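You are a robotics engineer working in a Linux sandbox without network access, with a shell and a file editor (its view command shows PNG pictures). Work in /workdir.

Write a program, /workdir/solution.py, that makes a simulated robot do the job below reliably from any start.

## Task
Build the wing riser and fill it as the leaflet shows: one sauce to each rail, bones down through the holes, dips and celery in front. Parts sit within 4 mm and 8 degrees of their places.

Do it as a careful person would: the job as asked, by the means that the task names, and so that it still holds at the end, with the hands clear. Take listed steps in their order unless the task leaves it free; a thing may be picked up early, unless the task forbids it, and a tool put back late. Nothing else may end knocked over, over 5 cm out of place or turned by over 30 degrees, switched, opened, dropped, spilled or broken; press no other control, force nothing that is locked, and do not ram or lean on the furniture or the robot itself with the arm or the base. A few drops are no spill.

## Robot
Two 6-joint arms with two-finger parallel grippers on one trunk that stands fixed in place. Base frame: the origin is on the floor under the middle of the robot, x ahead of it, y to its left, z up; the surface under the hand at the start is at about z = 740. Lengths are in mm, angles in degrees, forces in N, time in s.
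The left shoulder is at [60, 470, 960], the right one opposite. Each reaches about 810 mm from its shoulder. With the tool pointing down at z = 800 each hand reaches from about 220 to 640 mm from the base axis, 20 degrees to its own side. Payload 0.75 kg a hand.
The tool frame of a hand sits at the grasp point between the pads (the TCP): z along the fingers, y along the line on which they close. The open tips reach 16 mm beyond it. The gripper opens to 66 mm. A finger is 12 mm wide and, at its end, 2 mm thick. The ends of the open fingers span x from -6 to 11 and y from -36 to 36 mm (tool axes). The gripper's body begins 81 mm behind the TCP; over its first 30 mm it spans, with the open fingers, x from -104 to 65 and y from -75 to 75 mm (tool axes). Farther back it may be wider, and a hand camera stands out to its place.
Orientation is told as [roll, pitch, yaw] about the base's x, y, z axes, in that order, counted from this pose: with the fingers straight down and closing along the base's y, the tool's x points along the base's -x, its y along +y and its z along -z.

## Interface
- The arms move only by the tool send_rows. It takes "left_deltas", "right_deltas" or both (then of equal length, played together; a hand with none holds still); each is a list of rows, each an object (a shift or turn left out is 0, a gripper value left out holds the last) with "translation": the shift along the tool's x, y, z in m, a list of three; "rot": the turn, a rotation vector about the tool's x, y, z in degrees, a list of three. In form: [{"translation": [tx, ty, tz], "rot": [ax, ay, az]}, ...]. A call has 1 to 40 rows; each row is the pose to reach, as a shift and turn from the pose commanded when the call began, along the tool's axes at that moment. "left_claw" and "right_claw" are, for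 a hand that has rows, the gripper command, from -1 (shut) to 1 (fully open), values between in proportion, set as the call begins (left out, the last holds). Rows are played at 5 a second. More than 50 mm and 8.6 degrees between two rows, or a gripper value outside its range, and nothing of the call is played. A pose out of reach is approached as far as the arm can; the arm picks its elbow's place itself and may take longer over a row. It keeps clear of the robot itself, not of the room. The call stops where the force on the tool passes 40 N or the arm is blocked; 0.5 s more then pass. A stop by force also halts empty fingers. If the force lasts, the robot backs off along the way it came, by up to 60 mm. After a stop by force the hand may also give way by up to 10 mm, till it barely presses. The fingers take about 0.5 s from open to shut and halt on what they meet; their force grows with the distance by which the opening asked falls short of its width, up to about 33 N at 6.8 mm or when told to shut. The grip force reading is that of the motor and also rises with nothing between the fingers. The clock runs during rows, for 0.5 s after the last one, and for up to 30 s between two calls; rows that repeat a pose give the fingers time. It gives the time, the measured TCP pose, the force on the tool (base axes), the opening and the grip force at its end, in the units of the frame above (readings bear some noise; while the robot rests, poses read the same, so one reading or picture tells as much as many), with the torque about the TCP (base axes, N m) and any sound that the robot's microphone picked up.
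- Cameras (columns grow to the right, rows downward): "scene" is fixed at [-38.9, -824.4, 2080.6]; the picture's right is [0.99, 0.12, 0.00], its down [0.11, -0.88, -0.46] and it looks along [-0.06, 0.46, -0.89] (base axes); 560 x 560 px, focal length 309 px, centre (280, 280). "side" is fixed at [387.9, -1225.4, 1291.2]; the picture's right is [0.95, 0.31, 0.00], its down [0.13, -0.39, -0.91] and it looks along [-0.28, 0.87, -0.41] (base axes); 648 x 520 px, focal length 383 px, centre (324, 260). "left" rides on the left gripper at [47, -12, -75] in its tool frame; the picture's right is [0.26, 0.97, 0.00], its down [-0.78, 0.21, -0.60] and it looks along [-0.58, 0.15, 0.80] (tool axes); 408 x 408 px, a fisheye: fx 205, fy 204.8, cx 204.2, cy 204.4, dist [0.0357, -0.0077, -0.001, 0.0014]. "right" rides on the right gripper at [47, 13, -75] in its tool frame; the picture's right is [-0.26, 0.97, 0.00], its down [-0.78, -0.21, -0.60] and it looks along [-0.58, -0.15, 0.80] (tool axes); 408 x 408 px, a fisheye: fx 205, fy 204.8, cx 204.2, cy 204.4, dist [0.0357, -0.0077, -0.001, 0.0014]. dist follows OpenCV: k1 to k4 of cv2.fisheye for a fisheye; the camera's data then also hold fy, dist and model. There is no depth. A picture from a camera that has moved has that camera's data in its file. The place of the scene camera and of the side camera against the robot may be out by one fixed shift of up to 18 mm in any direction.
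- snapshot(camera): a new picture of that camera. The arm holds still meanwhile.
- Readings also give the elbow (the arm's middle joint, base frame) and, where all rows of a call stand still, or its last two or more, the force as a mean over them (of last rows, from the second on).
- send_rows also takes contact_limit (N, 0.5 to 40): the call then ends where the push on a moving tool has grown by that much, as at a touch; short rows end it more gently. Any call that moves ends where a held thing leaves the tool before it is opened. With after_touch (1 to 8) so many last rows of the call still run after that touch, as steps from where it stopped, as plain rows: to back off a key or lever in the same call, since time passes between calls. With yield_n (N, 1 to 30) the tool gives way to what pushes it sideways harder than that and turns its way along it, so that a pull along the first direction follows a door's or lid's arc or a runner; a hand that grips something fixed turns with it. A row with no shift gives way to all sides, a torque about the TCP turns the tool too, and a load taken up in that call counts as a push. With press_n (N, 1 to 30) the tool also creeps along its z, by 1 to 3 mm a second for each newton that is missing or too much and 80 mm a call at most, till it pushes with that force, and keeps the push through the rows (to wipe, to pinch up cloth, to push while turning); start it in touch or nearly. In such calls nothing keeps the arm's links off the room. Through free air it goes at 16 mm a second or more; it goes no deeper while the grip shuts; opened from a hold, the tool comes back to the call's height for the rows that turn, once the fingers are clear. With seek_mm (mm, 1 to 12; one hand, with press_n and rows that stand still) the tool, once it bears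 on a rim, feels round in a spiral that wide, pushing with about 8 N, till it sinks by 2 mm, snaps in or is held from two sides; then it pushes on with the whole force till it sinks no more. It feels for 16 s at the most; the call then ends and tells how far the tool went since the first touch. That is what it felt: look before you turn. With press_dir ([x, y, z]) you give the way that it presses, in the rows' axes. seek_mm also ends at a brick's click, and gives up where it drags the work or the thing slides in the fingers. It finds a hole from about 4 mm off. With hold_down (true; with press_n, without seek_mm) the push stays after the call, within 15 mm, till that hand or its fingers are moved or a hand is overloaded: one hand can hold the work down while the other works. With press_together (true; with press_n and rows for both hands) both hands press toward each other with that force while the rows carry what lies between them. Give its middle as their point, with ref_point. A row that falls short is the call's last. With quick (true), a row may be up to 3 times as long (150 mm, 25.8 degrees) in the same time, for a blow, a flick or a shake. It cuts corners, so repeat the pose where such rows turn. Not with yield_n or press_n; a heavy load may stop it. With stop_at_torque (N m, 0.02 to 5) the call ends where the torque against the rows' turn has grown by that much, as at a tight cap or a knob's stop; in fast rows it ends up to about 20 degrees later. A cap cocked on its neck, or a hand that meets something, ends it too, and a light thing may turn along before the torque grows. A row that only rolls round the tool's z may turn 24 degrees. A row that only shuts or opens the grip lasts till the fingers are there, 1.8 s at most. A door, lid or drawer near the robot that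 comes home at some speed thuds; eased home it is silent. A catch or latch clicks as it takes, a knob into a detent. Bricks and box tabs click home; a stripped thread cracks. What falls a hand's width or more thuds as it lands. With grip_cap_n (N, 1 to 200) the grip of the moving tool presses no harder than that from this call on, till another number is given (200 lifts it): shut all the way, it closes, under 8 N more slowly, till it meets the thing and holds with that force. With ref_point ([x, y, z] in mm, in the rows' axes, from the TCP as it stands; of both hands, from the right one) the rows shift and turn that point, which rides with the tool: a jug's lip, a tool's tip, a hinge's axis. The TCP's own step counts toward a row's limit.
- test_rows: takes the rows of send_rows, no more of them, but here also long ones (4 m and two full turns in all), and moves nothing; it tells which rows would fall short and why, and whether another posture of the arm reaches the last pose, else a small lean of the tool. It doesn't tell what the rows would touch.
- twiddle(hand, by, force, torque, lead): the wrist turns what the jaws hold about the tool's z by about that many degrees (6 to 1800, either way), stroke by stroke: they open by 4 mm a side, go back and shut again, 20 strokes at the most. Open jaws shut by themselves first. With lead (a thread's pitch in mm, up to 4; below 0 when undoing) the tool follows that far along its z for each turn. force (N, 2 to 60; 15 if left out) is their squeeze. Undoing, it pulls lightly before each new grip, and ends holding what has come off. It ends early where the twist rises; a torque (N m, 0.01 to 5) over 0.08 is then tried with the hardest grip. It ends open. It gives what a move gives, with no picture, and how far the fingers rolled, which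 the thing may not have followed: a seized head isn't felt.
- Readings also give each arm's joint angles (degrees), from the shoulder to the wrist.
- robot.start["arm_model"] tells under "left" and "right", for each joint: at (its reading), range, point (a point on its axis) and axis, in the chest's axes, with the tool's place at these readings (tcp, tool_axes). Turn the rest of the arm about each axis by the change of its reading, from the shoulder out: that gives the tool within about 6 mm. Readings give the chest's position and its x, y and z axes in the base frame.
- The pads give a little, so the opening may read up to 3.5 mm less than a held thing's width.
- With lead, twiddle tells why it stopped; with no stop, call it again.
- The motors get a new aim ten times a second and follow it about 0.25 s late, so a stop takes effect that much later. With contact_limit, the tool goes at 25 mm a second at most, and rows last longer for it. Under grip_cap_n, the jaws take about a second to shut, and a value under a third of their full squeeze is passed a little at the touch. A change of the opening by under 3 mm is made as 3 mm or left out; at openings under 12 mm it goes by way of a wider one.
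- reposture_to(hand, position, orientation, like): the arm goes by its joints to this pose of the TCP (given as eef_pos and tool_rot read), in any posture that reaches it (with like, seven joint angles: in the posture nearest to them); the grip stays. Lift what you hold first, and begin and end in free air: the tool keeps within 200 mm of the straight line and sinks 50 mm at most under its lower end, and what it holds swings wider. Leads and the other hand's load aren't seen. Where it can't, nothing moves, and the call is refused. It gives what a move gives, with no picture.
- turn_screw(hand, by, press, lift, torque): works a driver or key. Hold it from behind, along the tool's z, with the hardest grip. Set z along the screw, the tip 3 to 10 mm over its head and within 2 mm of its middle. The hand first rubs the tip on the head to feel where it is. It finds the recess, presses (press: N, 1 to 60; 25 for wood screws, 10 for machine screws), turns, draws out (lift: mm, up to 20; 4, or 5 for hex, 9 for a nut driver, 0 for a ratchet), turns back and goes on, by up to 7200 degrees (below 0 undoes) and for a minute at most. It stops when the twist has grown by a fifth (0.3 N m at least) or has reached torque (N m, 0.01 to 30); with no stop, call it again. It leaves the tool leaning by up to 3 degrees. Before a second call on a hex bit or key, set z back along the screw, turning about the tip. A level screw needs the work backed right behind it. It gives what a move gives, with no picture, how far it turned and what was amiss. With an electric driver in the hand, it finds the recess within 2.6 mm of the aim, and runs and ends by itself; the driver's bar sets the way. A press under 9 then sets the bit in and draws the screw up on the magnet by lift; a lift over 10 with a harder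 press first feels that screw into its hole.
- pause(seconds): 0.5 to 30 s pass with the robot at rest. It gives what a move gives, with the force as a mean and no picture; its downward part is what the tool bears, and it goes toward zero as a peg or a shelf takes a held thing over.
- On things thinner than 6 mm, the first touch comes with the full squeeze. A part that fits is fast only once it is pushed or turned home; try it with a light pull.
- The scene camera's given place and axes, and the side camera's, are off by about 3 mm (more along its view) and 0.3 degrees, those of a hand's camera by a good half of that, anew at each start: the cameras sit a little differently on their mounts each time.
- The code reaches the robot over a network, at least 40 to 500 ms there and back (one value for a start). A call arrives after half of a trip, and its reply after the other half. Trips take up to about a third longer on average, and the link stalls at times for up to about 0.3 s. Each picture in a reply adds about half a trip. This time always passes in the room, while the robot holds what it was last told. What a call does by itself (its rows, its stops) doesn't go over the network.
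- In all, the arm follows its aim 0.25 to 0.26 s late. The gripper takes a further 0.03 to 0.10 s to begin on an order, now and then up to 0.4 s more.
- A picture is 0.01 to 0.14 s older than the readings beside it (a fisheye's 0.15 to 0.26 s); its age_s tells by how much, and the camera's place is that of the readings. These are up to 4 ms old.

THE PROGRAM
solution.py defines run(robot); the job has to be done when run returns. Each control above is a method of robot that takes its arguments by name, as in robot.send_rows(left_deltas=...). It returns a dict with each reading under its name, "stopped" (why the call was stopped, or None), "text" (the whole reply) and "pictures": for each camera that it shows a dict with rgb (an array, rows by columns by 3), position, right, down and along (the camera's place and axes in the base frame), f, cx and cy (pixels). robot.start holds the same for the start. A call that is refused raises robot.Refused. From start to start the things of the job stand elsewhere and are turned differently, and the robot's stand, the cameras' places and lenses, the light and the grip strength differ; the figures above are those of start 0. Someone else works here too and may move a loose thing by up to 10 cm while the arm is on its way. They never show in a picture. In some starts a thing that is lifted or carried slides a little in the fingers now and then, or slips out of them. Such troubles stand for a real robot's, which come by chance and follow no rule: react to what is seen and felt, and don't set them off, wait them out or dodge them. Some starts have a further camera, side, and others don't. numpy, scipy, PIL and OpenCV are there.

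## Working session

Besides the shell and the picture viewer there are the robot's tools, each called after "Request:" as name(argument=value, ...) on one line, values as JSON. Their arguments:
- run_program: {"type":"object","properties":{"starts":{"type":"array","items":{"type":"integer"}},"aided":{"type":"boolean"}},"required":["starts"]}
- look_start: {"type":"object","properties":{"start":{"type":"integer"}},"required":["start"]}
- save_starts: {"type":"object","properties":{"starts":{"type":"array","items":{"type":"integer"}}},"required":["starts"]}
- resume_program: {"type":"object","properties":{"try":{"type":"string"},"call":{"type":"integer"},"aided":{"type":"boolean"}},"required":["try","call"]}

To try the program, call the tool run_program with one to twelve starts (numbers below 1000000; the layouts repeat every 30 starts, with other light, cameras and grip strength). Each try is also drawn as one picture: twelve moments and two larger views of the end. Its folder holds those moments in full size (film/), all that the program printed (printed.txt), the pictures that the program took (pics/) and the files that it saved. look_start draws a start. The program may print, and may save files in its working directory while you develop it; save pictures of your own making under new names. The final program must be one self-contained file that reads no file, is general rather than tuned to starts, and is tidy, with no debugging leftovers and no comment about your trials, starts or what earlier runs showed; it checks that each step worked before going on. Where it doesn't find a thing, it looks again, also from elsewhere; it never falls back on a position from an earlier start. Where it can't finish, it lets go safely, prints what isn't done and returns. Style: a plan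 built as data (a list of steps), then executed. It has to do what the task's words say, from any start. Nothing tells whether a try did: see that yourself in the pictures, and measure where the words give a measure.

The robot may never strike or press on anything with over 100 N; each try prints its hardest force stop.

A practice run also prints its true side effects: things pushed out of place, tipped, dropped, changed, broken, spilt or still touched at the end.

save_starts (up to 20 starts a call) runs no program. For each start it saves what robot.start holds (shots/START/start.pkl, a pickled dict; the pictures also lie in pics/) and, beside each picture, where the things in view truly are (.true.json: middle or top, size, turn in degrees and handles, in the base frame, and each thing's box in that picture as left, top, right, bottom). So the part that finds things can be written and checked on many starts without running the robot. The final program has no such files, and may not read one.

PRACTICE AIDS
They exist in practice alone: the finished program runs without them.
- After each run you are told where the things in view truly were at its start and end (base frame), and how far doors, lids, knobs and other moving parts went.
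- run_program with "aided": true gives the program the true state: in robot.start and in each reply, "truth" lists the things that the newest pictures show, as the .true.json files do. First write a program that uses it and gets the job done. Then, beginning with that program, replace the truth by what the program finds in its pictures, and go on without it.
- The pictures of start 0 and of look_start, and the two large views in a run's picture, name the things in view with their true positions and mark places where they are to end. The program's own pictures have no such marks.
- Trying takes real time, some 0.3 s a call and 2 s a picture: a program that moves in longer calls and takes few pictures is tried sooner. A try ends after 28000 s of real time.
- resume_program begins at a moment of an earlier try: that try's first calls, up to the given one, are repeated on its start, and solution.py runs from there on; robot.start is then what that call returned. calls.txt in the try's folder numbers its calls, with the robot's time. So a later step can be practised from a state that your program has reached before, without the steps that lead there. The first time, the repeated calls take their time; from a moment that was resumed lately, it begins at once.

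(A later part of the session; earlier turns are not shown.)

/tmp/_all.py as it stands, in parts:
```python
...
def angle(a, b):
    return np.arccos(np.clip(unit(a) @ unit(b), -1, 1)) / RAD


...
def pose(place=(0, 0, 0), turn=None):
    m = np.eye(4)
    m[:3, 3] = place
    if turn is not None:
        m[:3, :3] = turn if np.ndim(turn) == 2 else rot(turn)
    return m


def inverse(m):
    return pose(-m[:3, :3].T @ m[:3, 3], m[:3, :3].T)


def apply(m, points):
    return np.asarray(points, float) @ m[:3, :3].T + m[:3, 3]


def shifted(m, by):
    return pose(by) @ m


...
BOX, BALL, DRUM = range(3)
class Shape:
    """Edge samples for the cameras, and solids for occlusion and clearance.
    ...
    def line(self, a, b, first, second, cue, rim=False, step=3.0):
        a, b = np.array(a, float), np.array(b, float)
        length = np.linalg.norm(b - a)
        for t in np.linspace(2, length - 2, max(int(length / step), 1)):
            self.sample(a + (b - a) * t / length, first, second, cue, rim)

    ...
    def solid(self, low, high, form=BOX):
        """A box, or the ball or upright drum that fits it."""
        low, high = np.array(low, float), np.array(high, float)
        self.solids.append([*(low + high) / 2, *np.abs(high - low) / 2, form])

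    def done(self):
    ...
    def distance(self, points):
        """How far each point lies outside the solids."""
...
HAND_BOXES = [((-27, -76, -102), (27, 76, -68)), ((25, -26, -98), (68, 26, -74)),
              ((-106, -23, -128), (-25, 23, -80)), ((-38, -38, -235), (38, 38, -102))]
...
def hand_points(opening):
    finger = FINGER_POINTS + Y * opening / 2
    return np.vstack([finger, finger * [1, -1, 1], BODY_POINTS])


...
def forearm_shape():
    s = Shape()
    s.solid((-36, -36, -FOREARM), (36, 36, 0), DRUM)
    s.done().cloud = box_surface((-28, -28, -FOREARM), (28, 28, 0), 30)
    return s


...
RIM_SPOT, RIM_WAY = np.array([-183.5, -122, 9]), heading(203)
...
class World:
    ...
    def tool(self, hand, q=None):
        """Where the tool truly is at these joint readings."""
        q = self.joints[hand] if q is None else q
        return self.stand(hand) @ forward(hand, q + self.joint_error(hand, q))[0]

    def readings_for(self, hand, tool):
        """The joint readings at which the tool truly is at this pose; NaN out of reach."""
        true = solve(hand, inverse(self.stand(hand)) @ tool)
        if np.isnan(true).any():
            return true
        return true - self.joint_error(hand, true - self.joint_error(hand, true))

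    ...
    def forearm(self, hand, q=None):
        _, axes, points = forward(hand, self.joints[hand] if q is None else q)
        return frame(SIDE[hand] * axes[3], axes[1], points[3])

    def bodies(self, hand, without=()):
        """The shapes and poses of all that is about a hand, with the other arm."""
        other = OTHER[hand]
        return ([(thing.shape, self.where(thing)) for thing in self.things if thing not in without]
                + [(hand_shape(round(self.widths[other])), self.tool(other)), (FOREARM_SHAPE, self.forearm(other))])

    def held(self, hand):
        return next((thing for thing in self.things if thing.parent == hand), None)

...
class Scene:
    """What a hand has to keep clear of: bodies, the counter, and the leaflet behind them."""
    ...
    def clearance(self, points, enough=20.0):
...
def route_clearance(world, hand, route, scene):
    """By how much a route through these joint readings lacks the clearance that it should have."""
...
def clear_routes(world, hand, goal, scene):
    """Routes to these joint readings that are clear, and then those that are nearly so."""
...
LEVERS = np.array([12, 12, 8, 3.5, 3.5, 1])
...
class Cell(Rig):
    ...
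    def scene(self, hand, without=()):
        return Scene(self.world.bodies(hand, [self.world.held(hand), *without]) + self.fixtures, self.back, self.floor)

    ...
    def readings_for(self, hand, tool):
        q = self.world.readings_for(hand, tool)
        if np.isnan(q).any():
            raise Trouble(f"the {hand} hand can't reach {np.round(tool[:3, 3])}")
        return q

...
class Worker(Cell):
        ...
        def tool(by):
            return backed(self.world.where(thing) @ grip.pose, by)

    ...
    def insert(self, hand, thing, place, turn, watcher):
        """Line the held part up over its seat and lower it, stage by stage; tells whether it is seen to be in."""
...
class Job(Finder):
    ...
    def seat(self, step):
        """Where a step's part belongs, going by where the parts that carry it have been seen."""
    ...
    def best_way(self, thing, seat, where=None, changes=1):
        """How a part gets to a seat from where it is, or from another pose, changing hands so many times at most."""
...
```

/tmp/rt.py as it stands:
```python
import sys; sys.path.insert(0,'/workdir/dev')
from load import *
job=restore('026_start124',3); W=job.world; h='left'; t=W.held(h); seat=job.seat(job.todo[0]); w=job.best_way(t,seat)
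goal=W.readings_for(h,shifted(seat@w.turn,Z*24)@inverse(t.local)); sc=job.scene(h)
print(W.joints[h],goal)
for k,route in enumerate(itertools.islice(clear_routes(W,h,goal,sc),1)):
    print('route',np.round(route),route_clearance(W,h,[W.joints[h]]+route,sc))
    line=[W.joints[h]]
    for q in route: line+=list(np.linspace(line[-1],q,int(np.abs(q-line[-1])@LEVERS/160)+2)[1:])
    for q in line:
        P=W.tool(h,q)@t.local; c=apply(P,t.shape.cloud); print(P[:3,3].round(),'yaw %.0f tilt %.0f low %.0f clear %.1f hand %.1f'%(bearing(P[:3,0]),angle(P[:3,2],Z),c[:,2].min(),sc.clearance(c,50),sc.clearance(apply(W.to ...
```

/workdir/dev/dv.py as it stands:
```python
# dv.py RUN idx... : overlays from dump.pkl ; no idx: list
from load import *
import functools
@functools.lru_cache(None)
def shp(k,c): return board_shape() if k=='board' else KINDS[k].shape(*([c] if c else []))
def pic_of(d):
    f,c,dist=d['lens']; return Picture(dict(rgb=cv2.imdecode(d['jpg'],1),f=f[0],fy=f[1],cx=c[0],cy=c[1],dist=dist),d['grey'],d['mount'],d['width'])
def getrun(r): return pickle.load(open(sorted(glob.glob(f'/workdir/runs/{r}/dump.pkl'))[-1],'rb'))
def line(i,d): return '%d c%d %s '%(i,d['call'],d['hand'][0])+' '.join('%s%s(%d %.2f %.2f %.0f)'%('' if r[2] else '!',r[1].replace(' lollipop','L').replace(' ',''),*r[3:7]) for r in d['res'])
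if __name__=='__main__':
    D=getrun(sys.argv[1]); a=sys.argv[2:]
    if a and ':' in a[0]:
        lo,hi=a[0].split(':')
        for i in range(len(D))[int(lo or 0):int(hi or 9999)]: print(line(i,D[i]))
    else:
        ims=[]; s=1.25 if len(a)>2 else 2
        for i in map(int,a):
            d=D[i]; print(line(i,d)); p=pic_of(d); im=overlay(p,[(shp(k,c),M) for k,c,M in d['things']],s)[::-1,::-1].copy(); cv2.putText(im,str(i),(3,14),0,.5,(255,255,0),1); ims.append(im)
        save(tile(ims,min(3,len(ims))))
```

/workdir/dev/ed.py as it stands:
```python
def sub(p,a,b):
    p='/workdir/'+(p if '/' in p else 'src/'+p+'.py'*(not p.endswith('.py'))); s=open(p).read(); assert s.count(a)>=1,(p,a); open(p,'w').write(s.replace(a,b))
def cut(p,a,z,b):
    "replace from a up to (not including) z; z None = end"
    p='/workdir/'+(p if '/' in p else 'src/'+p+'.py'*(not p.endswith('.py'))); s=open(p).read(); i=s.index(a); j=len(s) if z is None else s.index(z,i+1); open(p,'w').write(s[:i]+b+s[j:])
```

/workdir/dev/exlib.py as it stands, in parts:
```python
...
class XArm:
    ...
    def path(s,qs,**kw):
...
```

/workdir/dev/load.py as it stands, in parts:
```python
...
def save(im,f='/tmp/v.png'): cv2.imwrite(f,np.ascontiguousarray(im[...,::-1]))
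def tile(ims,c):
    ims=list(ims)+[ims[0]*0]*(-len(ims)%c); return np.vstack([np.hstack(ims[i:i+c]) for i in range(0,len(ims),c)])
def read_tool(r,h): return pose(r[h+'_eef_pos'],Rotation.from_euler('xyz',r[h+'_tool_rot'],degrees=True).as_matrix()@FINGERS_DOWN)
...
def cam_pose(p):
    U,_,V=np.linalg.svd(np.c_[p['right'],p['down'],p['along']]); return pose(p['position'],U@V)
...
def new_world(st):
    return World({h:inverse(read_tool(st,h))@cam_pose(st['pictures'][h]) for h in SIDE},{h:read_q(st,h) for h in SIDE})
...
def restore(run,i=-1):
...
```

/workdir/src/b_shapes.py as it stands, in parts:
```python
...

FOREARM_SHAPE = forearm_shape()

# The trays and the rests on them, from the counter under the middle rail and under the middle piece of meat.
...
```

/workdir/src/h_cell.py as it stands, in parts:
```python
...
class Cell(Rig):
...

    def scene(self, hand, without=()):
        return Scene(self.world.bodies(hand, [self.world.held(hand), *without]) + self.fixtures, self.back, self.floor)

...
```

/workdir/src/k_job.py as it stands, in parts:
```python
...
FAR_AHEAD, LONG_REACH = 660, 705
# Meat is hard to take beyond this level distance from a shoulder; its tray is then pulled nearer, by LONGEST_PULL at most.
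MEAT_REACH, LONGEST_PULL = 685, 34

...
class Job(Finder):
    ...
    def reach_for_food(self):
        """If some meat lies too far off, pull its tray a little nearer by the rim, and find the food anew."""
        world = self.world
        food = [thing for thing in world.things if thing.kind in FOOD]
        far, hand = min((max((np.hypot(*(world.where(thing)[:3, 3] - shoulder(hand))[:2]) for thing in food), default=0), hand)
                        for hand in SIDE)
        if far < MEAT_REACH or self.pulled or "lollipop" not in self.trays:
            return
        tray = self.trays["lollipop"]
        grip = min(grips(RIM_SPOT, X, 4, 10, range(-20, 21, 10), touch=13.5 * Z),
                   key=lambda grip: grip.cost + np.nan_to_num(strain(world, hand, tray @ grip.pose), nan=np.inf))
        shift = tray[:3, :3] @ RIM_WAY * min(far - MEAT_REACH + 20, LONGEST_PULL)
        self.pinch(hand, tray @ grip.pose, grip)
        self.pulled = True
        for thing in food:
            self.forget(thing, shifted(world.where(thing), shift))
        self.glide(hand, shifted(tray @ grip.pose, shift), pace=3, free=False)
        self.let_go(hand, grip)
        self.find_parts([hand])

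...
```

```bash
cd /workdir; grep "PEEK\|pinched" runs/028_start16/log.txt | sed 's/\.0//g' | cut -c1-300
```

```text
   PEEK before fingers 24 [ 468.9 -466.9 1089.6] [4.3, -0.5, 2.1] [0, 02, 04] [([550, -149, 760], -94), ([646, -216, 760], -94), ([454, -83, 760], -94), ([654, -96, 760], -94), ([450, -142, 760], -94), ([546, -209, 760], -94)]
   PEEK after fingers [ 468.7 -468.  1089.6] [3.9, 0.2, 1.6] [-02, 09, -01] [([550, -149, 760], -94), ([646, -216, 760], -94), ([454, -83, 760], -94), ([654, -96, 760], -94), ([450, -142, 760], -94), ([546, -209, 760], -94)]
   PEEK after glide [ 390.  -249.9  782.6] [0.2, 0.3, 1] [0, 06, 04] [([550, -149, 760], -94), ([646, -216, 760], -94), ([454, -83, 760], -94), ([654, -96, 760], -94), ([450, -142, 760], -94), ([546, -209, 760], -94)]
   PEEK after glide [ 390.2 -249.1  763.1] [-0.1, -0.5, 6.9] [-03, -03, -04] [([550, -149, 760], -94), ([646, -216, 760], -94), ([454, -83, 760], -94), ([654, -96, 760], -94), ([450, -142, 760], -94), ([546, -209, 760], -94)]
   PEEK before fingers 0 [ 390.2 -249.1  763.1] [-0.1, -0.5, 6.9] [-03, -03, -04] [([550, -149, 760], -94), ([646, -216, 760], -94), ([454, -83, 760], -94), ([654, -96, 760], -94), ([450, -142, 760], -94), ([546, -209, 760], -94)]
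   PEEK after fingers [ 391.6 -248.8  763. ] [1.3, -0.7, 8.8] [-04, -07, 0.21] [([550, -149, 760], -94), ([646, -216, 760], -94), ([454, -83, 760], -94), ([654, -96, 760], -94), ([450, -142, 760], -94), ([546, -209, 760], -94)]
  c81 p18 t139 pinched at [ 390.2 -249.5  762.5] off [1.3 0.6 0.5] w3.8 F[1.3, -0.7, 8.8]
   PEEK after glide [ 362.2 -258.5  763.2] [5.7, 2.9, -4.5] [06, -08, 0.3] [([515, -156, 759], -92), ([609, -222, 759], -88), ([421, -90, 760], -94), ([620, -101, 760], -91), ([415, -149, 759], -94), ([510, -218, 759], -85)]
   PEEK before fingers 24 [ 362.2 -258.5  763.2] [5.7, 2.9, -4.5] [06, -08, 0.3] [([515, -156, 759], -92), ([609, -222, 759], -88), ([421, -90, 760], -94), ([620, -101, 760], -91), ([415, -149, 759], -94), ([510, -218, 759], -85)]
   PEEK after fingers [ 359.4 -259.5  763. ] [2.8, 1.3, -3] [01, -05, 07] [([515, -156, 759], -92), ([609, -222, 759], -88), ([421, -90, 760], -94), ([620, -101, 760], -91), ([414, -149, 759], -94), ([510, -218, 759], -85)]
   PEEK after glide [ 358.6 -258.6  806.7] [0.1, -0.5, -2.6] [0, -07, 04] [([515, -156, 759], -92), ([609, -222, 759], -88), ([421, -90, 760], -94), ([620, -101, 760], -91), ([414, -149, 759], -94), ([510, -218, 759], -85)]
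```

```bash
cd /workdir; cat > /tmp/pl.py <<'E'
import sys; sys.path.insert(0,'/workdir/dev')
from load import *
import json
ims=[]
for cam in ('scene','side'):
    d=json.load(open(f'start0/pics/000_{cam}.json')); im=cv2.imread(f'start0/pics/000_{cam}.png')[...,::-1]; im=cv2.resize(im,None,fx=2,fy=2,interpolation=cv2.INTER_CUBIC)
    C=cam_pose(d)
    def pr(p):
        q=apply(inverse(C),p); return tuple(np.round((q[:2]/q[2]*d['f']+[d['cx'],d['cy']])*2).astype(int).tolist())
    c=[(-150,-600,833),(170,-600,833),(170,600,833),(-150,600,833)]
    for k in range(4): cv2.line(im,pr(c[k-1]),pr(c[k]),(255,0,0),1)
    for y in (-470,470): cv2.line(im,pr((60,y,833)),pr((60,y,960)),(0,255,0),1)
    cv2.line(im,pr((0,0,833)),pr((0,0,1400)),(0,255,255),1)
    u=pr((100,0,900)); ims.append(im[max(u[1]-330,0):max(u[1]-330,0)+660,u[0]-300:u[0]+300])
save(np.hstack(ims))
E
python3 /tmp/pl.py
```

```text
(no output)
```

View /tmp/v.png

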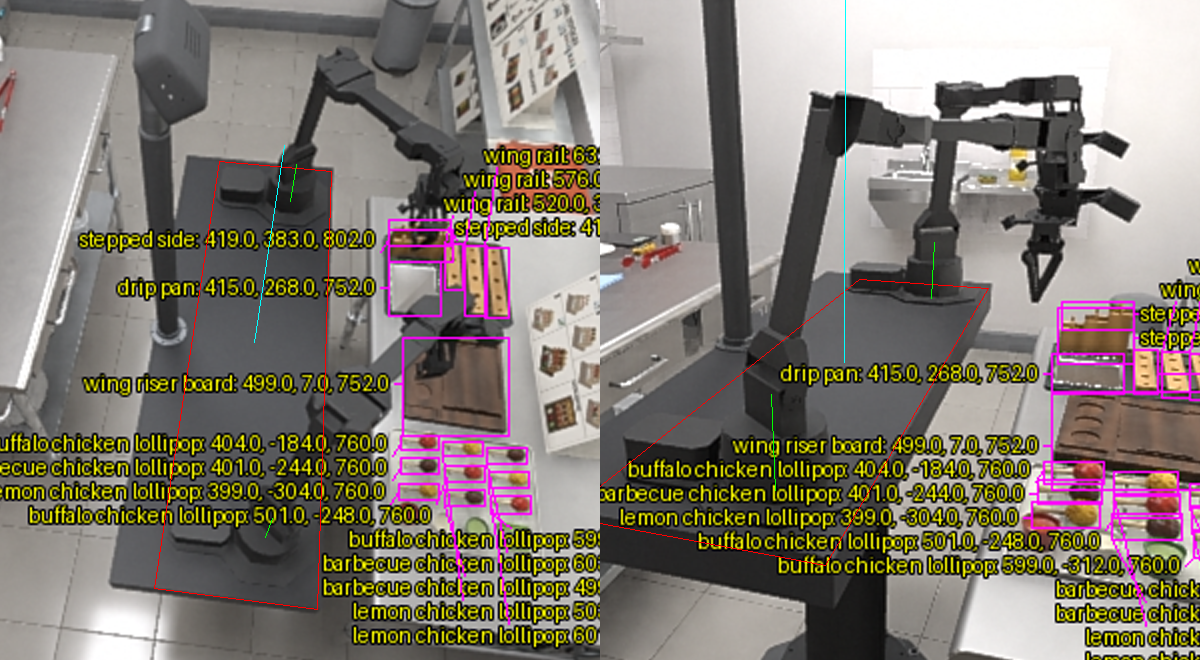

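```bash
cd /workdir; cat > /tmp/e.py <<'E'
import sys; sys.path.insert(0,'/workdir/dev')
from ed import *
sub('b_shapes','''FOREARM_SHAPE = forearm_shape()
''','''def platform_shape():
    """What the arms stand on."""
    s = Shape()
    s.solid((-240, -600, 770), (172, 600, 835))
    for y in (-470, 470):
        s.solid((-10, y - 70, 835), (130, y + 70, 990), DRUM)
    return s.done()


FOREARM_SHAPE, PLATFORM_SHAPE = forearm_shape(), platform_shape()
''')
sub('h_cell','''        return Scene(self.world.bodies(hand, [self.world.held(hand), *without]) + self.fixtures, self.back, self.floor)''',
'''        bodies = self.world.bodies(hand, [self.world.held(hand)]) + self.fixtures + [(PLATFORM_SHAPE, pose())]
        return Scene(bodies, self.back, self.floor)''')
sub('h_cell','def scene(self, hand, without=()):','def scene(self, hand):')
sub('k_job','''# Meat is hard to take beyond this level distance from a shoulder; its tray is then pulled nearer, by LONGEST_PULL at most.
MEAT_REACH, LONGEST_PULL = 685, 34''','''# Meat can't be taken beyond this level distance from a shoulder; its tray is then pulled nearer by PULL.
MEAT_REACH, PULL = 703, 34''')
sub('k_job','''        shift = tray[:3, :3] @ RIM_WAY * min(far - MEAT_REACH + 20, LONGEST_PULL)
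''','''        shift = tray[:3, :3] @ RIM_WAY * PULL
''')
E
python3 /tmp/e.py; grep -n "scene(" src/*.py | grep -v "scene(hand)" ; python3 /tmp/rt.py | head -20; for s in 124 149; do echo == $s; grep -v "over w off\|hold seen\|took" runs/025_start$s/log.txt | head -62 | cut -c1-170; done
```

```text
src/h_cell.py:17:    def scene(self, hand):
[ 52.55  28.74 117.53 -82.26  34.27 -56.32] [46.1  49.96 72.14 51.48 38.47 97.41]
route [[ 53.  13. 115. -58.  41. -86.]
 [ 52.  15. 112. -54.  56. -73.]
 [ 51.  17. 108. -47.  70. -61.]
 [ 51.  19. 105. -39.  83. -47.]
 [ 50.  21. 102. -28.  94. -32.]
 [ 49.  23.  98. -14. 102. -15.]
 [ 49.  25.  95.   1. 105.   4.]
 [ 48.  27.  91.  15. 103.  23.]
 [ 48.  30.  87.  28.  97.  42.]
 [ 47.  32.  83.  38.  87.  59.]
 [ 47.  34.  78.  44.  75.  75.]
 [ 47.  37.  74.  45.  61.  92.]
 [ 46.  40.  69.  40.  48. 113.]
 [ 46.  50.  72.  51.  38.  97.]] 0.0
[414. 266. 773.] yaw 1 tilt 3 low 783 clear 24.7 hand 30.1
[418. 265. 811.] yaw 1 tilt 2 low 823 clear 25.0 hand 50.0
[418. 265. 848.] yaw 1 tilt 2 low 860 clear 26.3 hand 50.0
[414. 266. 883.] yaw 1 tilt 3 low 893 clear 41.6 hand 50.0
[385. 302. 883.] yaw 23 tilt 3 low 894 clear 50.0 hand 50.0
== 124
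  #0 c49 p13 t58 searched 11s  missing 14
  #1 c66 p18 t83 searched 6s  missing []
#2 c68 p18 t92 cpu21 STEP 0 pan None
  c68 p18 t92 pick l cost 3.4 lean 41 at [-10.  -82.5  19.9] w3.0
  #3 c82 p22 t108 put l cost 1.5 tilt 0
  #4 c90 p24 t125 TROUBLE the pan has swung in the fingers
#5 c100 p26 t138 cpu25 STEP 0 pan None
  #6 c100 p26 t138 put l cost 0.1 tilt 0
    c121 p38 t159 DOWN w off [ 1.3 -4.   3.2] rot [ 0.5 -1.1 -0. ] w2.5 F[-2.  1.  1.]
  TEXT 122 send_rows the left tool went since the first touch: [-4.6, 2.5, -2.5]
    c125 p40 t178 FELT w off [-1.3  2.   3.7] rot [2.3 0.2 0.9] w2.5 F[ 2. -4. -1.]
    c131 p44 t181 caught up board
    c146 p54 t196 DOWN w off [ 1.5 -0.3  0.9] rot [0.2 0.6 0.5] w2.5 F[-6.  6.  4.]
    c153 p56 t205 free off [ 1.3 -0.5  1.2] rot [0.1 0.7 0.4] w18.5 F[ 3. -3. -2.]
#7 c153 p56 t205 cpu30 STEP 1 side None
  c153 p56 t205 pick l cost 0.0 lean 13 at [-11.2   0.   67.5] w9.0
    c157 p57 t212 caught up side
  #8 c167 p60 t221 put l cost 0.5 tilt 0
    c182 p68 t240 DOWN w off [-0.5  0.3  5.9] rot [ 0.3  0.5 -0. ] w8.1 F[-3.  5.  1.]
    c185 p70 t242 DOWN w off [ 0.4 -1.4  2. ] rot [ 0.1 -0.5 -0.1] w8.1 F[ 3. -1. 10.]
    c192 p72 t250 free off [-0.4 -0.7  2. ] rot [-0.2  0.1  0.1] w25.2 F[ 4. -7. -2.]
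#9 c192 p72 t250 cpu33 STEP 2 side None
  c192 p72 t250 pick l cost 4.0 lean 24 at [ 7.6  0.  67.1] w9.0
    c196 p73 t256 caught up side
  #10 c207 p76 t265 over cost 3.2 at [59.2  0.  84.6]
  #11 c214 p78 t277 TROUBLE the side is not where it was
#12 c228 p80 t309 cpu38 STEP 2 side None
  #13 c228 p80 t309 put l cost 0.2 tilt 0
    c233 p82 t316 over off [ 0.   0.8 18.5] rot [ 0.  -0.6 -0.1] w8.4 F[ 0. -2.  2.]
    c235 p83 t319 over off [-1.   0.8 15.8] rot [ 0.2  0.5 -0.1] w8.4 F[ 0. -0.  1.]
    c237 p84 t322 over off [ 6.2 -1.8 19.6] rot [-0.1 -4.6 -0.6] w8.4 F[-1.  0. 11.]
    c239 p85 t325 over off [-1.4  0.9 13.4] rot [0.3 0.1 0.1] w8.4 F[ 1. -1.  1.]
    c241 p86 t328 over off [ 2.1 -1.5 19.3] rot [-0.3 -1.6  0.3] w8.4 F[-2.  0.  8.]
    c243 p87 t331 over off [-3.3  1.7 11.7] rot [0.3 0.8 0.4] w8.4 F[ 0. -0.  4.]
    c245 p88 t334 over off [-1.6  2.2 15.1] rot [ 0.1  0.7 -0.1] w8.4 F[-1. -2.  2.]
    c247 p89 t337 over off [ 1.8 -1.5 17.4] rot [-0.1 -0.1 -0.3] w8.4 F[-1. -0.  9.]
    c249 p90 t339 DOWN off [ 7.8 -2.5 17.4] rot [-0.3 -1.7 -0.2] w8.4 F[-6.  1. 23.]
    c254 p92 t343 over off [-2.4  0.1 16.9] rot [ 0.2  0.5 -0.4] w8.4 F[0. 0. 1.]
    c256 p93 t346 over off [ 1.   1.6 15.3] rot [ 0.2 -0.1 -0.3] w8.4 F[1. 0. 3.]
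    c258 p94 t349 over off [-0.9  0.9 15.1] rot [-0.1  0.4  0.4] w8.4 F[1. 1. 3.]
    c260 p95 t352 over off [-1.1 -1.6 16.3] rot [-0.3  1.5  0.3] w8.4 F[1. 1. 4.]
    c262 p96 t355 over off [-1.6  1.2 15.4] rot [ 0.5  0.6 -0.1] w8.4 F[1. 0. 1.]
    c264 p97 t358 over off [ 1.6 -0.7 16.5] rot [-0.2  0.4 -0.2] w8.4 F[1. 1. 4.]
    c266 p98 t361 over off [-1.1  0.8 15.8] rot [-0.2  0.2  0.4] w8.4 F[-0.  0.  0.]
    c268 p99 t364 over off [-1.  -0.4 15.3] rot [ 0.3  0.3 -0.4] w8.4 F[0. 0. 2.]
    c270 p100 t366 DOWN off [1.7 0.8 8.1] rot [ 0.5  0.7 -0.2] w8.4 F[1. 3. 4.]
    c272 p101 t367 DOWN off [4.5 1.  6.3] rot [ 0.4  0.9 -0.1] w8.4 F[-4.  3. 20.]
    c277 p103 t372 over off [-0.4 -0.4 18.4] rot [-0.4 -0.1  0.5] w8.4 F[ 2. -0.  2.]
    c279 p104 t374 over off [ 0.2 -0.5 16.6] rot [-0.1 -0.5  0. ] w8.4 F[ 0. -0.  2.]
    c281 p105 t376 DOWN off [-1.9  0.3  8.4] rot [0.1 0.8 0.2] w8.4 F[-2.  1.  6.]
    c283 p106 t378 DOWN off [9.3 0.6 5.2] rot [ 0.3 -2.7 -0.1] w8.4 F[ 0.  2. 14.]
    c288 p108 t382 over off [ 0.6 -0.7 19.1] rot [-0.1 -0.2 -0.3] w8.4 F[ 1. -0.  1.]
    c290 p109 t385 over off [-0.8  0.2 16.6] rot [-0.2 -0.2 -0.1] w8.4 F[1. 0. 2.]
    c292 p110 t388 over off [ 0.2 -0.2 17.1] rot [-0.4 -0.2  0.3] w8.4 F[1. 1. 1.]
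    c294 p111 t390 DOWN off [1.5 0.3 9.2] rot [ 0.3  0.1 -0.1] w8.4 F[-2.  3. 10.]
    c296 p112 t392 DOWN off [11.3  0.4  6.4] rot [ 0.4 -3.8 -0. ] w8.4 F[-4.  2. 18.]
  #14 c298 p112 t394 TROUBLE the side doesn't go into its place
#15 c306 p114 t411 cpu45 STEP 2 side None
  #16 c306 p114 t411 over cost 3.9 at [59.7  0.  83.5]
    c320 p118 t429 let go at w8.4
  #17 c327 p120 t439 put r cost 0.6 tilt 0
    c343 p128 t456 DOWN w off [ 0.3  5.9 12.2] rot [-0.4  2.4  0.3] w8.1 F[-9. -3.  4.]
== 149
  #0 c49 p13 t55 searched 11s  missing 14
  #1 c66 p18 t80 searched 6s  missing []
#2 c68 p18 t90 cpu21 STEP 0 pan None
  c68 p18 t90 pick l cost 1.2 lean 30 at [-62.5   7.7  21.4] w3.0
  #3 c81 p22 t103 put l cost 0.1 tilt 0
  STOP 84 stopped in row 7 (left hand): the held thing left the tool; the commanded pose is now the measured one
  #4 c85 p22 t112 TROUBLE the left arm was stopped: stopped in row 7 (left hand): the held thing left the tool; the commanded pose is now the measured one
  #5 c102 p26 t130 searched 3s [('pan', [0.0, -0.0, 156.0, 633.0, 33.0, 743.0])] missing []
#6 c104 p26 t137 cpu27 STEP 0 pan None
  #7 c104 p26 t137 TROUBLE no hand can bring the pan to its place
  #8 c116 p30 t151 searched 0s [('pan', [2.0, 0.0, 155.0, 626.0, 36.0, 751.0])] missing []
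#9 c118 p30 t154 cpu30 STEP 0 pan None
  #10 c118 p30 t154 TROUBLE no hand can bring the pan to its place
  #11 c130 p34 t167 searched 1s [('pan', [4.0, 1.0, 155.0, 624.0, 40.0, 750.0])] missing []
#12 c132 p34 t172 cpu32 STEP 0 pan None
  #13 c132 p34 t172 TROUBLE no hand can bring the pan to its place
  #14 c144 p38 t185 searched 1s [('pan', [4.0, 0.0, 155.0, 625.0, 36.0, 752.0])] missing []
#15 c146 p38 t189 cpu35 STEP 0 pan None
  c146 p38 t189 pick r cost 3.4 lean 39 at [62.5 40.  19.9] w3.0
  #16 c170 p44 t214 put r cost 0.2 tilt 0
  STOP 177 stopped in row 8 (right hand): the held thing left the tool; the commanded pose is now the measured one
  #17 c178 p46 t225 TROUBLE the right arm was stopped: stopped in row 8 (right hand): the held thing left the tool; the commanded pose is now the measured one
  #18 c196 p50 t247 searched 1s [('pan', [-2.0, 2.0, -178.0, 579.0, 52.0, 767.0])] missing []
#19 c198 p50 t252 cpu39 STEP 0 pan None
  c198 p50 t252 pick l cost 1.2 lean 29 at [62.5 -7.7 21.4] w3.0
  #20 c213 p54 t267 put l cost 0.2 tilt 0
    c241 p70 t294 DOWN w off [ 1.5 -1.7  3.6] rot [1.  0.5 0.2] w2.3 F[-5.  2.  3.]
  TEXT 242 send_rows the left tool went since the first touch: [4.6, -0.4, -2.3]
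    c245 p72 t313 FELT w off [ 1.6 -1.   0.7] rot [0.1 0.  0.3] w2.3 F[ 4. -3.  4.]
    c254 p76 t322 free off [ 1.4 -0.9  0.9] rot [0.  0.1 0.2] w19.3 F[ 6. -3. -3.]
#21 c254 p76 t322 cpu44 STEP 1 side None
  c254 p76 t322 pick l cost 3.0 lean 24 at [38.4  0.  87.1] w9.0
  #22 c267 p80 t337 over cost 2.7 at [-15.7   0.   63.5]
    c283 p84 t358 let go at w8.3
  #23 c290 p86 t367 put r cost 0.2 tilt 0
    c313 p98 t394 DOWN w off [-0.6  0.3  6.8] rot [ 0.1  0.4 -0.2] w8.1 F[-2. -4.  2.]
    c316 p100 t396 DOWN w off [-0.6  0.2  1.7] rot [ 0.2  0.2 -0.1] w8.1 F[-5. -5.  4.]
    c323 p102 t404 free off [ 0.4 -0.1  0.7] rot [ 0.1 -0.3 -0.3] w25.1 F[ 3.  3. -4.]
#24 c323 p102 t404 cpu49 STEP 2 side None
  c323 p102 t404 pick l cost 0.1 lean 12 at [-11.2   0.   67.5] w9.0
  #25 c340 p106 t423 put l cost 0.1 tilt 0
  TEXT 346 send_rows the left forearm leant on something, up to 5 N
    c363 p118 t454 DOWN w off [ 0.4 -0.1  7.4] rot [ 0.4 -0.4 -0.1] w8.1 F[-0.  1.  0.]
    c366 p120 t456 DOWN w off [ 0.4 -0.3  0.8] rot [ 0.3 -0.2  0. ] w8.1 F[-0.  1.  6.]
    c374 p122 t470 free off [0.4 0.4 0.7] rot [0.2 0.  0.1] w25.1 F[ 5. -4. -1.]
#26 c374 p122 t470 cpu53 STEP 3 rail None
  c374 p122 t470 pick l cost 0.1 lean 30 at [  0.  -19.   11.9] w36.0
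    c378 p123 t477 caught up rail
  #27 c391 p126 t488 put l cost 0.0 tilt 0
    c410 p136 t514 DOWN w off [ 0.  -0.5  9.8] rot [-0.  -0.3 -0.1] w35.2 F[ 1. -1.  1.]
    c413 p138 t516 DOWN w off [ 0.6 -0.9  0.2] rot [ 0.  -0.4  0.1] w35.2 F[-1.  1.  3.]
    c420 p140 t526 free off [ 0.6 -0.7  0.5] rot [ 0.  -0.4 -0.1] w46.2 F[ 5. -3. -1.]
#28 c420 p140 t526 cpu57 STEP 4 rail None
  c420 p140 t526 pick l cost 4.0 lean 39 at [-2.  54.9 12.4] w37.3
  #29 c433 p144 t540 put l cost 2.0 tilt 6
    c448 p152 t560 DOWN w off [-1.5 -1.2  9.3] rot [ 0.3 -0.2  0.1] w35.4 F[-0.  0.  2.]
    c451 p154 t562 DOWN w off [-0.9 -1.8  4.7] rot [ 0.2 -0.7  0.2] w35.4 F[-4.  2.  5.]
    c458 p156 t572 free off [0.2 0.4 0.3] rot [-0.2  5.9  0.2] w46.5 F[ 6. -2. -0.]
#30 c458 p156 t572 cpu62 STEP 5 rail None
  c458 p156 t572 pick l cost 3.8 lean 19 at [  2.8 -50.9  15.6] w37.3
  #31 c472 p160 t587 put l cost 2.1 tilt 3
    c487 p168 t608 DOWN w off [0.8 0.1 8.7] rot [-0.1 -0.1 -0.1] w36.1 F[1. 0. 1.]
```

```bash
cd /workdir; grep -H "TEXT" runs/02[0-8]_*/log.txt | grep -v "first touch" | sed 's/runs\///; s/\/log.txt//' | cut -c1-190 | awk '{k=$0; sub(/^[^ ]* +TEXT [0-9]+ /,"",k); gsub(/[0-9.]+/,"#",k); n[k]++; ex[k]=ex[k]" "$1$3} END{for(k in n) print n[k],k,"::",substr(ex[k],1,400)}' | sort -rn | head -20; grep -H "leant" runs/02[0-8]_*/log.txt | cut -c1-160
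```

```text
20 test_rows left hand would fall short: row # (row #: the arm would meet the robot's body; short by # mm and # degrees; no clear posture reaches the last pose fr ::  020_start11:128 021_start61:1020 021_start61:1021 021_start61:1022 021_start65:1004 021_start65:1005 021_start65:1006 021_start65:1007 021_start83:1023 021_start83:1024 021_start83:1025 021_start83:1026 025_start121:994 025_start121:995 025_start121:996 025_start131:988 025_start131:989 025_start132:1020 025_start141:972 025_start141:973
20 test_rows left hand would fall short: row # (row #: the arm would meet the robot's body; short by # mm and # degrees; no clear posture reaches the last pose f ::  022_start101:1018 022_start101:1019 022_start108:1304 022_start108:1305 022_start108:1306 022_start108:1307 022_start112:1041 022_start112:1042 022_start112:1043 022_start112:1044 022_start112:1262 022_start112:1264 022_start112:1265 025_start126:1119 025_start126:1120 025_start132:1019 025_start142:1051 025_start142:1052 025_start142:1053 025_start142:1054
15 test_rows left hand would fall short: row #, # (row #: the arm would meet the robot's body; short by # mm and # degrees; no clear posture reaches the last pos ::  021_start61:1019 022_start112:1263 025_start121:953 025_start121:954 025_start121:993 025_start126:1117 025_start129:988 025_start129:989 025_start131:986 025_start131:987 025_start131:990 025_start141:932 025_start141:933 025_start141:970 025_start141:971
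10 test_rows left hand would fall short: row #, # (row #: the arm would meet the robot's body; short by # mm and # degrees; no clear posture reaches the last pose f ::  020_start3:127 020_start3:128 020_start3:129 020_start3:177 020_start3:178 020_start3:179 020_start3:182 020_start3:185 025_start131:1065 025_start141:1050
8 test_rows left hand would fall short: row # (row #: the arm would meet the robot's body; short by # mm and # degrees; no clear posture reaches the last pose fro ::  020_start11:121 021_start65:966 021_start65:967 022_start90:939 022_start90:940 022_start90:975 022_start90:976 022_start90:977
7 test_rows left hand would fall short: row #, # (row #: the arm would meet the robot's body; short by # mm and # degrees; no clear posture reaches the last pose  ::  020_start11:126 020_start3:132 020_start3:133 020_start3:135 020_start3:176 020_start3:180 022_start90:974
6 test_rows left hand would fall short: row # (row #: the arm would meet the robot's body; short by # mm and # degrees; no clear posture reaches the last pose from ::  020_start3:126 020_start3:134 020_start3:137 020_start3:183 020_start3:184 020_start3:187
6 send_rows left hand out of reach, approached as far as the arm can: row # (row #: the arm would meet the robot's body; short by # mm and # degrees) ::  020_start15:302 022_start101:1095 022_start101:1098 022_start101:1101 022_start101:1104 022_start101:1107
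5 send_rows heard: thud ::  022_start102:531 022_start103:774 022_start108:1009 022_start112:1535 022_start113:590
4 test_rows right hand would fall short: row #, #, #, # (row #: the arm would meet the robot's body; short by # mm and # degrees; another posture of the arm r ::  022_start101:277 022_start101:734 025_start141:668 025_start141:698
4 test_rows right hand would fall short: row # (row #: the arm would meet the robot's body; short by # mm and # degrees; no clear posture reaches the last pose f ::  021_start64:1154 021_start64:1155 022_start94:1309 022_start94:1310
4 test_rows left hand would fall short: row #, # (row #: the arm would meet the robot's body; short by # mm and # degrees; no clear posture reaches the last po ::  022_start101:1016 022_start101:1017 022_start101:1020 025_start126:1118
3 test_rows right hand would fall short: row #, #, #, #, #, # (row #: the arm would meet the robot's body; short by # mm and # degrees; another posture of the arm  ::  025_start141:289 025_start141:290 025_start141:865
3 test_rows right hand would fall short: row #, #, #, #, # (row #: the arm would meet the robot's body; short by # mm and # degrees; another posture of the arm rea ::  025_start124:962 025_start129:920 025_start131:243
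3 test_rows left hand would fall short: row #, # (row #: the arm would meet the robot's body; short by # mm and # degrees; no clear posture reaches the last pose ::  021_start65:964 021_start65:965 025_start141:974
3 send_rows left hand out of reach, approached as far as the arm can: row # (row #: the arm can't take that pose from this posture; short by # mm and # degrees) ::  021_start72:326 021_start72:343 021_start72:364
2 test_rows right hand would fall short: row #, #, #, # (row #: the arm would meet the robot's body; short by # mm and # degrees; another posture of the arm reache ::  025_start131:242 025_start141:291
2 test_rows right hand would fall short: row #, #, #, # (row #: the arm would meet the robot's body; short by # mm and # degrees; another posture of the arm re ::  021_start71:215 025_start141:839
2 test_rows right hand would fall short: row #, #, #, # (row #: the arm would meet the robot's body; short by # mm and # degrees; another posture of the arm  ::  022_start101:735 025_start141:669
2 test_rows right hand would fall short: row #, # (row #: the arm would meet the robot's body; short by # mm and # degrees; no clear posture reaches the last po ::  022_start112:1309 025_start124:1376
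runs/025_start149/log.txt:  TEXT 346 send_rows the left forearm leant on something, up to 5 N
```

```bash
cd /workdir; sed -n '338,352p' runs/025_start149/calls.txt | cut -c1-150; cat > /tmp/rt2.py <<'E'
import sys; sys.path.insert(0,'/workdir/dev')
from load import *
job=restore('025_start149',25); W=job.world; h='left'; t=W.held(h); seat=job.seat(job.todo[0]); w=job.best_way(t,seat)
goal=W.readings_for(h,shifted(seat@w.turn,Z*30)@inverse(t.local)); sc=job.scene(h)
print(W.joints,goal)
for k,route in enumerate(itertools.islice(clear_routes(W,h,goal,sc),1)):
    print('route',np.round(route),route_clearance(W,h,[W.joints[h]]+route,sc))
    line=[W.joints[h]]
    for q in route: line+=list(np.linspace(line[-1],q,int(np.abs(q-line[-1])@LEVERS/100)+2)[1:])
    for q in line:
        P=W.tool(h,q)@t.local; c=apply(P,t.shape.cloud); F=W.forearm(h,q); print(q.round(),P[:3,3].round(),'tilt %.0f clear %.1f hand %.1f fore %.1f own %.1f'%(angle(P[:3,2],Z),sc.clearance(c,50),sc.clearance(apply(W.tool(h,q),hand_points(3)),50),sc.clearance(apply(F,FOREARM_SHAPE.cloud),80),FOREARM_SHAPE.distance(apply(inverse(F),np.vstack([c]))).min()))
E
python3 /tmp/rt2.py
```

```text
338 421.9 s test_rows
339 423.1 s send_rows
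340 423.2 s snapshot
341 423.7 s test_rows
342 428.4 s send_rows
343 429.6 s send_rows
344 430.4 s test_rows
345 435.7 s send_rows
346 438.1 s send_rows
347 438.2 s snapshot
348 438.5 s snapshot
349 441.4 s send_rows
350 441.5 s snapshot
351 441.7 s snapshot
352 444.8 s send_rows
{'left': array([ -1.49,  15.85, 116.33,   0.59,  38.12,  -0.26]), 'right': array([ 0.  , -4.45, 95.55, -0.03, 70.11,  0.11])} [33.19 56.91 39.43 -6.62 76.69 36.89]
route [[ -1.  12. 116.   1.  38.  -0.]
 [ 33.  53.  39.  -7.  77.  37.]
 [ 33.  57.  39.  -7.  77.  37.]] 0.0
[ -1.  16. 116.   1.  38.  -0.] [476. 472. 769.] tilt 0 clear 17.6 hand 50.0 fore 80.0 own 160.7
[ -1.  12. 116.   1.  38.  -0.] [489. 472. 798.] tilt 4 clear 41.2 hand 50.0 fore 80.0 own 160.6
[  0.  14. 112.   0.  40.   2.] [505. 458. 801.] tilt 4 clear 43.0 hand 50.0 fore 80.0 own 159.2
[  2.  16. 108.  -0.  42.   4.] [521. 443. 804.] tilt 4 clear 44.7 hand 50.0 fore 80.0 own 157.9
[  4.  19. 104.  -1.  45.   6.] [535. 427. 807.] tilt 4 clear 46.4 hand 50.0 fore 80.0 own 156.5
[ 6. 21. 99. -1. 47.  8.] [548. 410. 810.] tilt 4 clear 47.9 hand 50.0 fore 80.0 own 155.2
[ 8. 23. 95. -1. 49. 10.] [561. 393. 812.] tilt 4 clear 49.4 hand 50.0 fore 80.0 own 153.9
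[10. 26. 91. -2. 51. 12.] [572. 375. 814.] tilt 4 clear 50.0 hand 50.0 fore 80.0 own 152.6
[12. 28. 86. -2. 53. 14.] [581. 356. 816.] tilt 4 clear 50.0 hand 50.0 fore 80.0 own 151.3
[14. 30. 82. -3. 55. 16.] [590. 337. 817.] tilt 4 clear 50.0 hand 50.0 fore 80.0 own 150.1
[16. 32. 78. -3. 57. 18.] [597. 317. 819.] tilt 4 clear 50.0 hand 50.0 fore 80.0 own 148.9
[18. 35. 74. -3. 60. 20.] [603. 297. 820.] tilt 4 clear 50.0 hand 50.0 fore 80.0 own 147.7
[20. 37. 69. -4. 62. 22.] [607. 277. 821.] tilt 4 clear 50.0 hand 50.0 fore 80.0 own 146.6
[22. 39. 65. -4. 64. 25.] [610. 256. 822.] tilt 4 clear 50.0 hand 50.0 fore 80.0 own 145.5
[24. 42. 61. -5. 66. 27.] [612. 236. 822.] tilt 4 clear 50.0 hand 50.0 fore 80.0 own 144.4
[25. 44. 57. -5. 68. 29.] [612. 215. 823.] tilt 4 clear 50.0 hand 50.0 fore 80.0 own 143.4
[27. 46. 52. -5. 70. 31.] [611. 195. 823.] tilt 4 clear 50.0 hand 50.0 fore 80.0 own 142.4
[29. 48. 48. -6. 72. 33.] [608. 174. 823.] tilt 4 clear 50.0 hand 50.0 fore 80.0 own 141.4
[31. 51. 44. -6. 75. 35.] [604. 155. 822.] tilt 4 clear 47.9 hand 50.0 fore 80.0 own 140.5
[33. 53. 39. -7. 77. 37.] [599. 135. 822.] tilt 4 clear 41.7 hand 50.0 fore 80.0 own 139.6
[33. 57. 39. -7. 77. 37.] [590. 141. 778.] tilt 0 clear 9.3 hand 50.0 fore 80.0 own 139.8
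```

```bash
cd /workdir; cat > /tmp/rt3.py <<'E'
import sys; sys.path.insert(0,'/workdir/dev')
from dv import *
job=restore('025_start149',25); W=job.world; D=getrun('025_start149')
d=[d for d in D if d['call']==347][0]; print(d['joints'])
W.joints['left']=d['joints']['left']; h='right'; goal=d['joints'][h]; sc=job.scene(h)
F=W.forearm('left'); print('left forearm',F[:3,3],apply(F,[0,0,-300]))
for k,route in enumerate(itertools.islice(clear_routes(W,h,goal,sc),1)):
    print('route',np.round(route),route_clearance(W,h,[W.joints[h]]+route,sc))
    line=[W.joints[h]]
    for q in route: line+=list(np.linspace(line[-1],q,int(np.abs(q-line[-1])@LEVERS/60)+2)[1:])
    for q in line[-8:]:
        hp=hand_points(66); T=W.tool(h,q); dd=FOREARM_SHAPE.distance(apply(inverse(F)@T,hp)); k=dd.argmin()
        d2=FOREARM_SHAPE.distance(apply(inverse(F)@W.forearm(h,q),FOREARM_SHAPE.cloud))
        print(q.round(),'hand %.1f'%dd[k],hp[k],'in forearm frame',apply(inverse(F)@T,hp[k]),'fore %.0f'%d2.min(),'all %.1f'%sc.clearance(apply(T,hp),80))
i=[i for i,d in enumerate(D) if d['call'] in(347,348)]; print(i)
E
python3 /tmp/rt3.py
```

```text
{'left': array([32.96, 57.74, 38.79, -6.71, 76.9 , 36.63]), 'right': array([ 65.72,  56.88,  51.56, -59.12,  36.1 ,  64.93])}
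left forearm [ 549.62  152.54 1035.61] [ 299.54  314.69 1069.75]
route [[  0.  -4.  96.  -0.  70.   0.]
 [ 66.  49.  52. -59.  36.  65.]
 [ 66.  57.  52. -59.  36.  65.]] 0.0
[ 57.  42.  58. -51.  41.  56.] hand 74.1 [-27.  76. -68.] in forearm frame [   8.33 -109.8   -29.2 ] fore 217 all 36.1
[ 59.  43.  56. -53.  40.  58.] hand 68.2 [-27.  76. -68.] in forearm frame [  14.86 -103.14  -49.18] fore 212 all 29.8
[ 60.  45.  55. -54.  39.  60.] hand 63.7 [-27.  76. -68.] in forearm frame [ 21.57 -97.35 -69.69] fore 206 all 18.7
[ 62.  46.  54. -56.  38.  61.] hand 60.8 [-27.  76. -68.] in forearm frame [ 28.46 -92.47 -90.69] fore 201 all 21.0
[ 64.  47.  53. -58.  37.  63.] hand 59.4 [-27.  76. -68.] in forearm frame [  35.52  -88.53 -112.13] fore 196 all 30.3
[ 66.  49.  52. -59.  36.  65.] hand 56.5 [-106.   23.  -80.] in forearm frame [-43.46 -81.66 -92.2 ] fore 192 all 28.7
[ 66.  53.  52. -59.  36.  65.] hand 38.7 [-106.   23.  -80.] in forearm frame [  5.66 -74.46 -87.68] fore 182 all 34.3
[ 66.  57.  52. -59.  36.  65.] hand 53.6 [-106.   23.  -80.] in forearm frame [ 55.08 -70.69 -82.71] fore 182 all 48.2
[106, 107]
```

```bash
cd /workdir; ls shots | head -40 | tr '\n' ' '; cat > /tmp/pl2.py <<'E'
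import sys; sys.path.insert(0,'/workdir/dev')
from load import *
ims=[]
for s in sys.argv[1:]:
  st=pickle.load(open(f'shots/{s}/start.pkl','rb'))
  for cam in ('side','scene'):
    if cam not in st['pictures']: continue
    d=st['pictures'][cam]; S=5; im=cv2.resize(np.clip(d['rgb']**0.7*5.3,0,255).astype(np.uint8),None,fx=S,fy=S,interpolation=cv2.INTER_CUBIC); C=cam_pose(d)
    def pr(p):
        q=apply(inverse(C),p); return tuple(np.round((q[:2]/q[2]*d['f']+[d['cx'],d['cy']])*S).astype(int).tolist())
    h='right'; T=read_tool(st,h); W=new_world(st); F=W.forearm(h)
    for M,(lo,hi) in [(T,b) for b in HAND_BOXES]+[(F,((-36,-36,-300),(36,36,0)))]:
        cs=np.array(list(itertools.product(*zip(lo,hi))))
        for a,b in itertools.combinations(cs,2):
            if (a!=b).sum()==1: cv2.line(im,pr(apply(M,a)),pr(apply(M,b)),(255,0,0),1)
    u=pr(apply(T,[40,0,-140])); ims.append(im[max(u[1]-300,0):max(u[1]-300,0)+600,max(u[0]-300,0):max(u[0]-300,0)+600])
save(tile(ims[:2],2))
E
python3 /tmp/pl2.py 0
```

```text
0 1 10 11 12 13 14 15 16 17 18 19 2 20 21 22 23 24 25 26 27 28 29 3 4 5 6 7 8 9 
```

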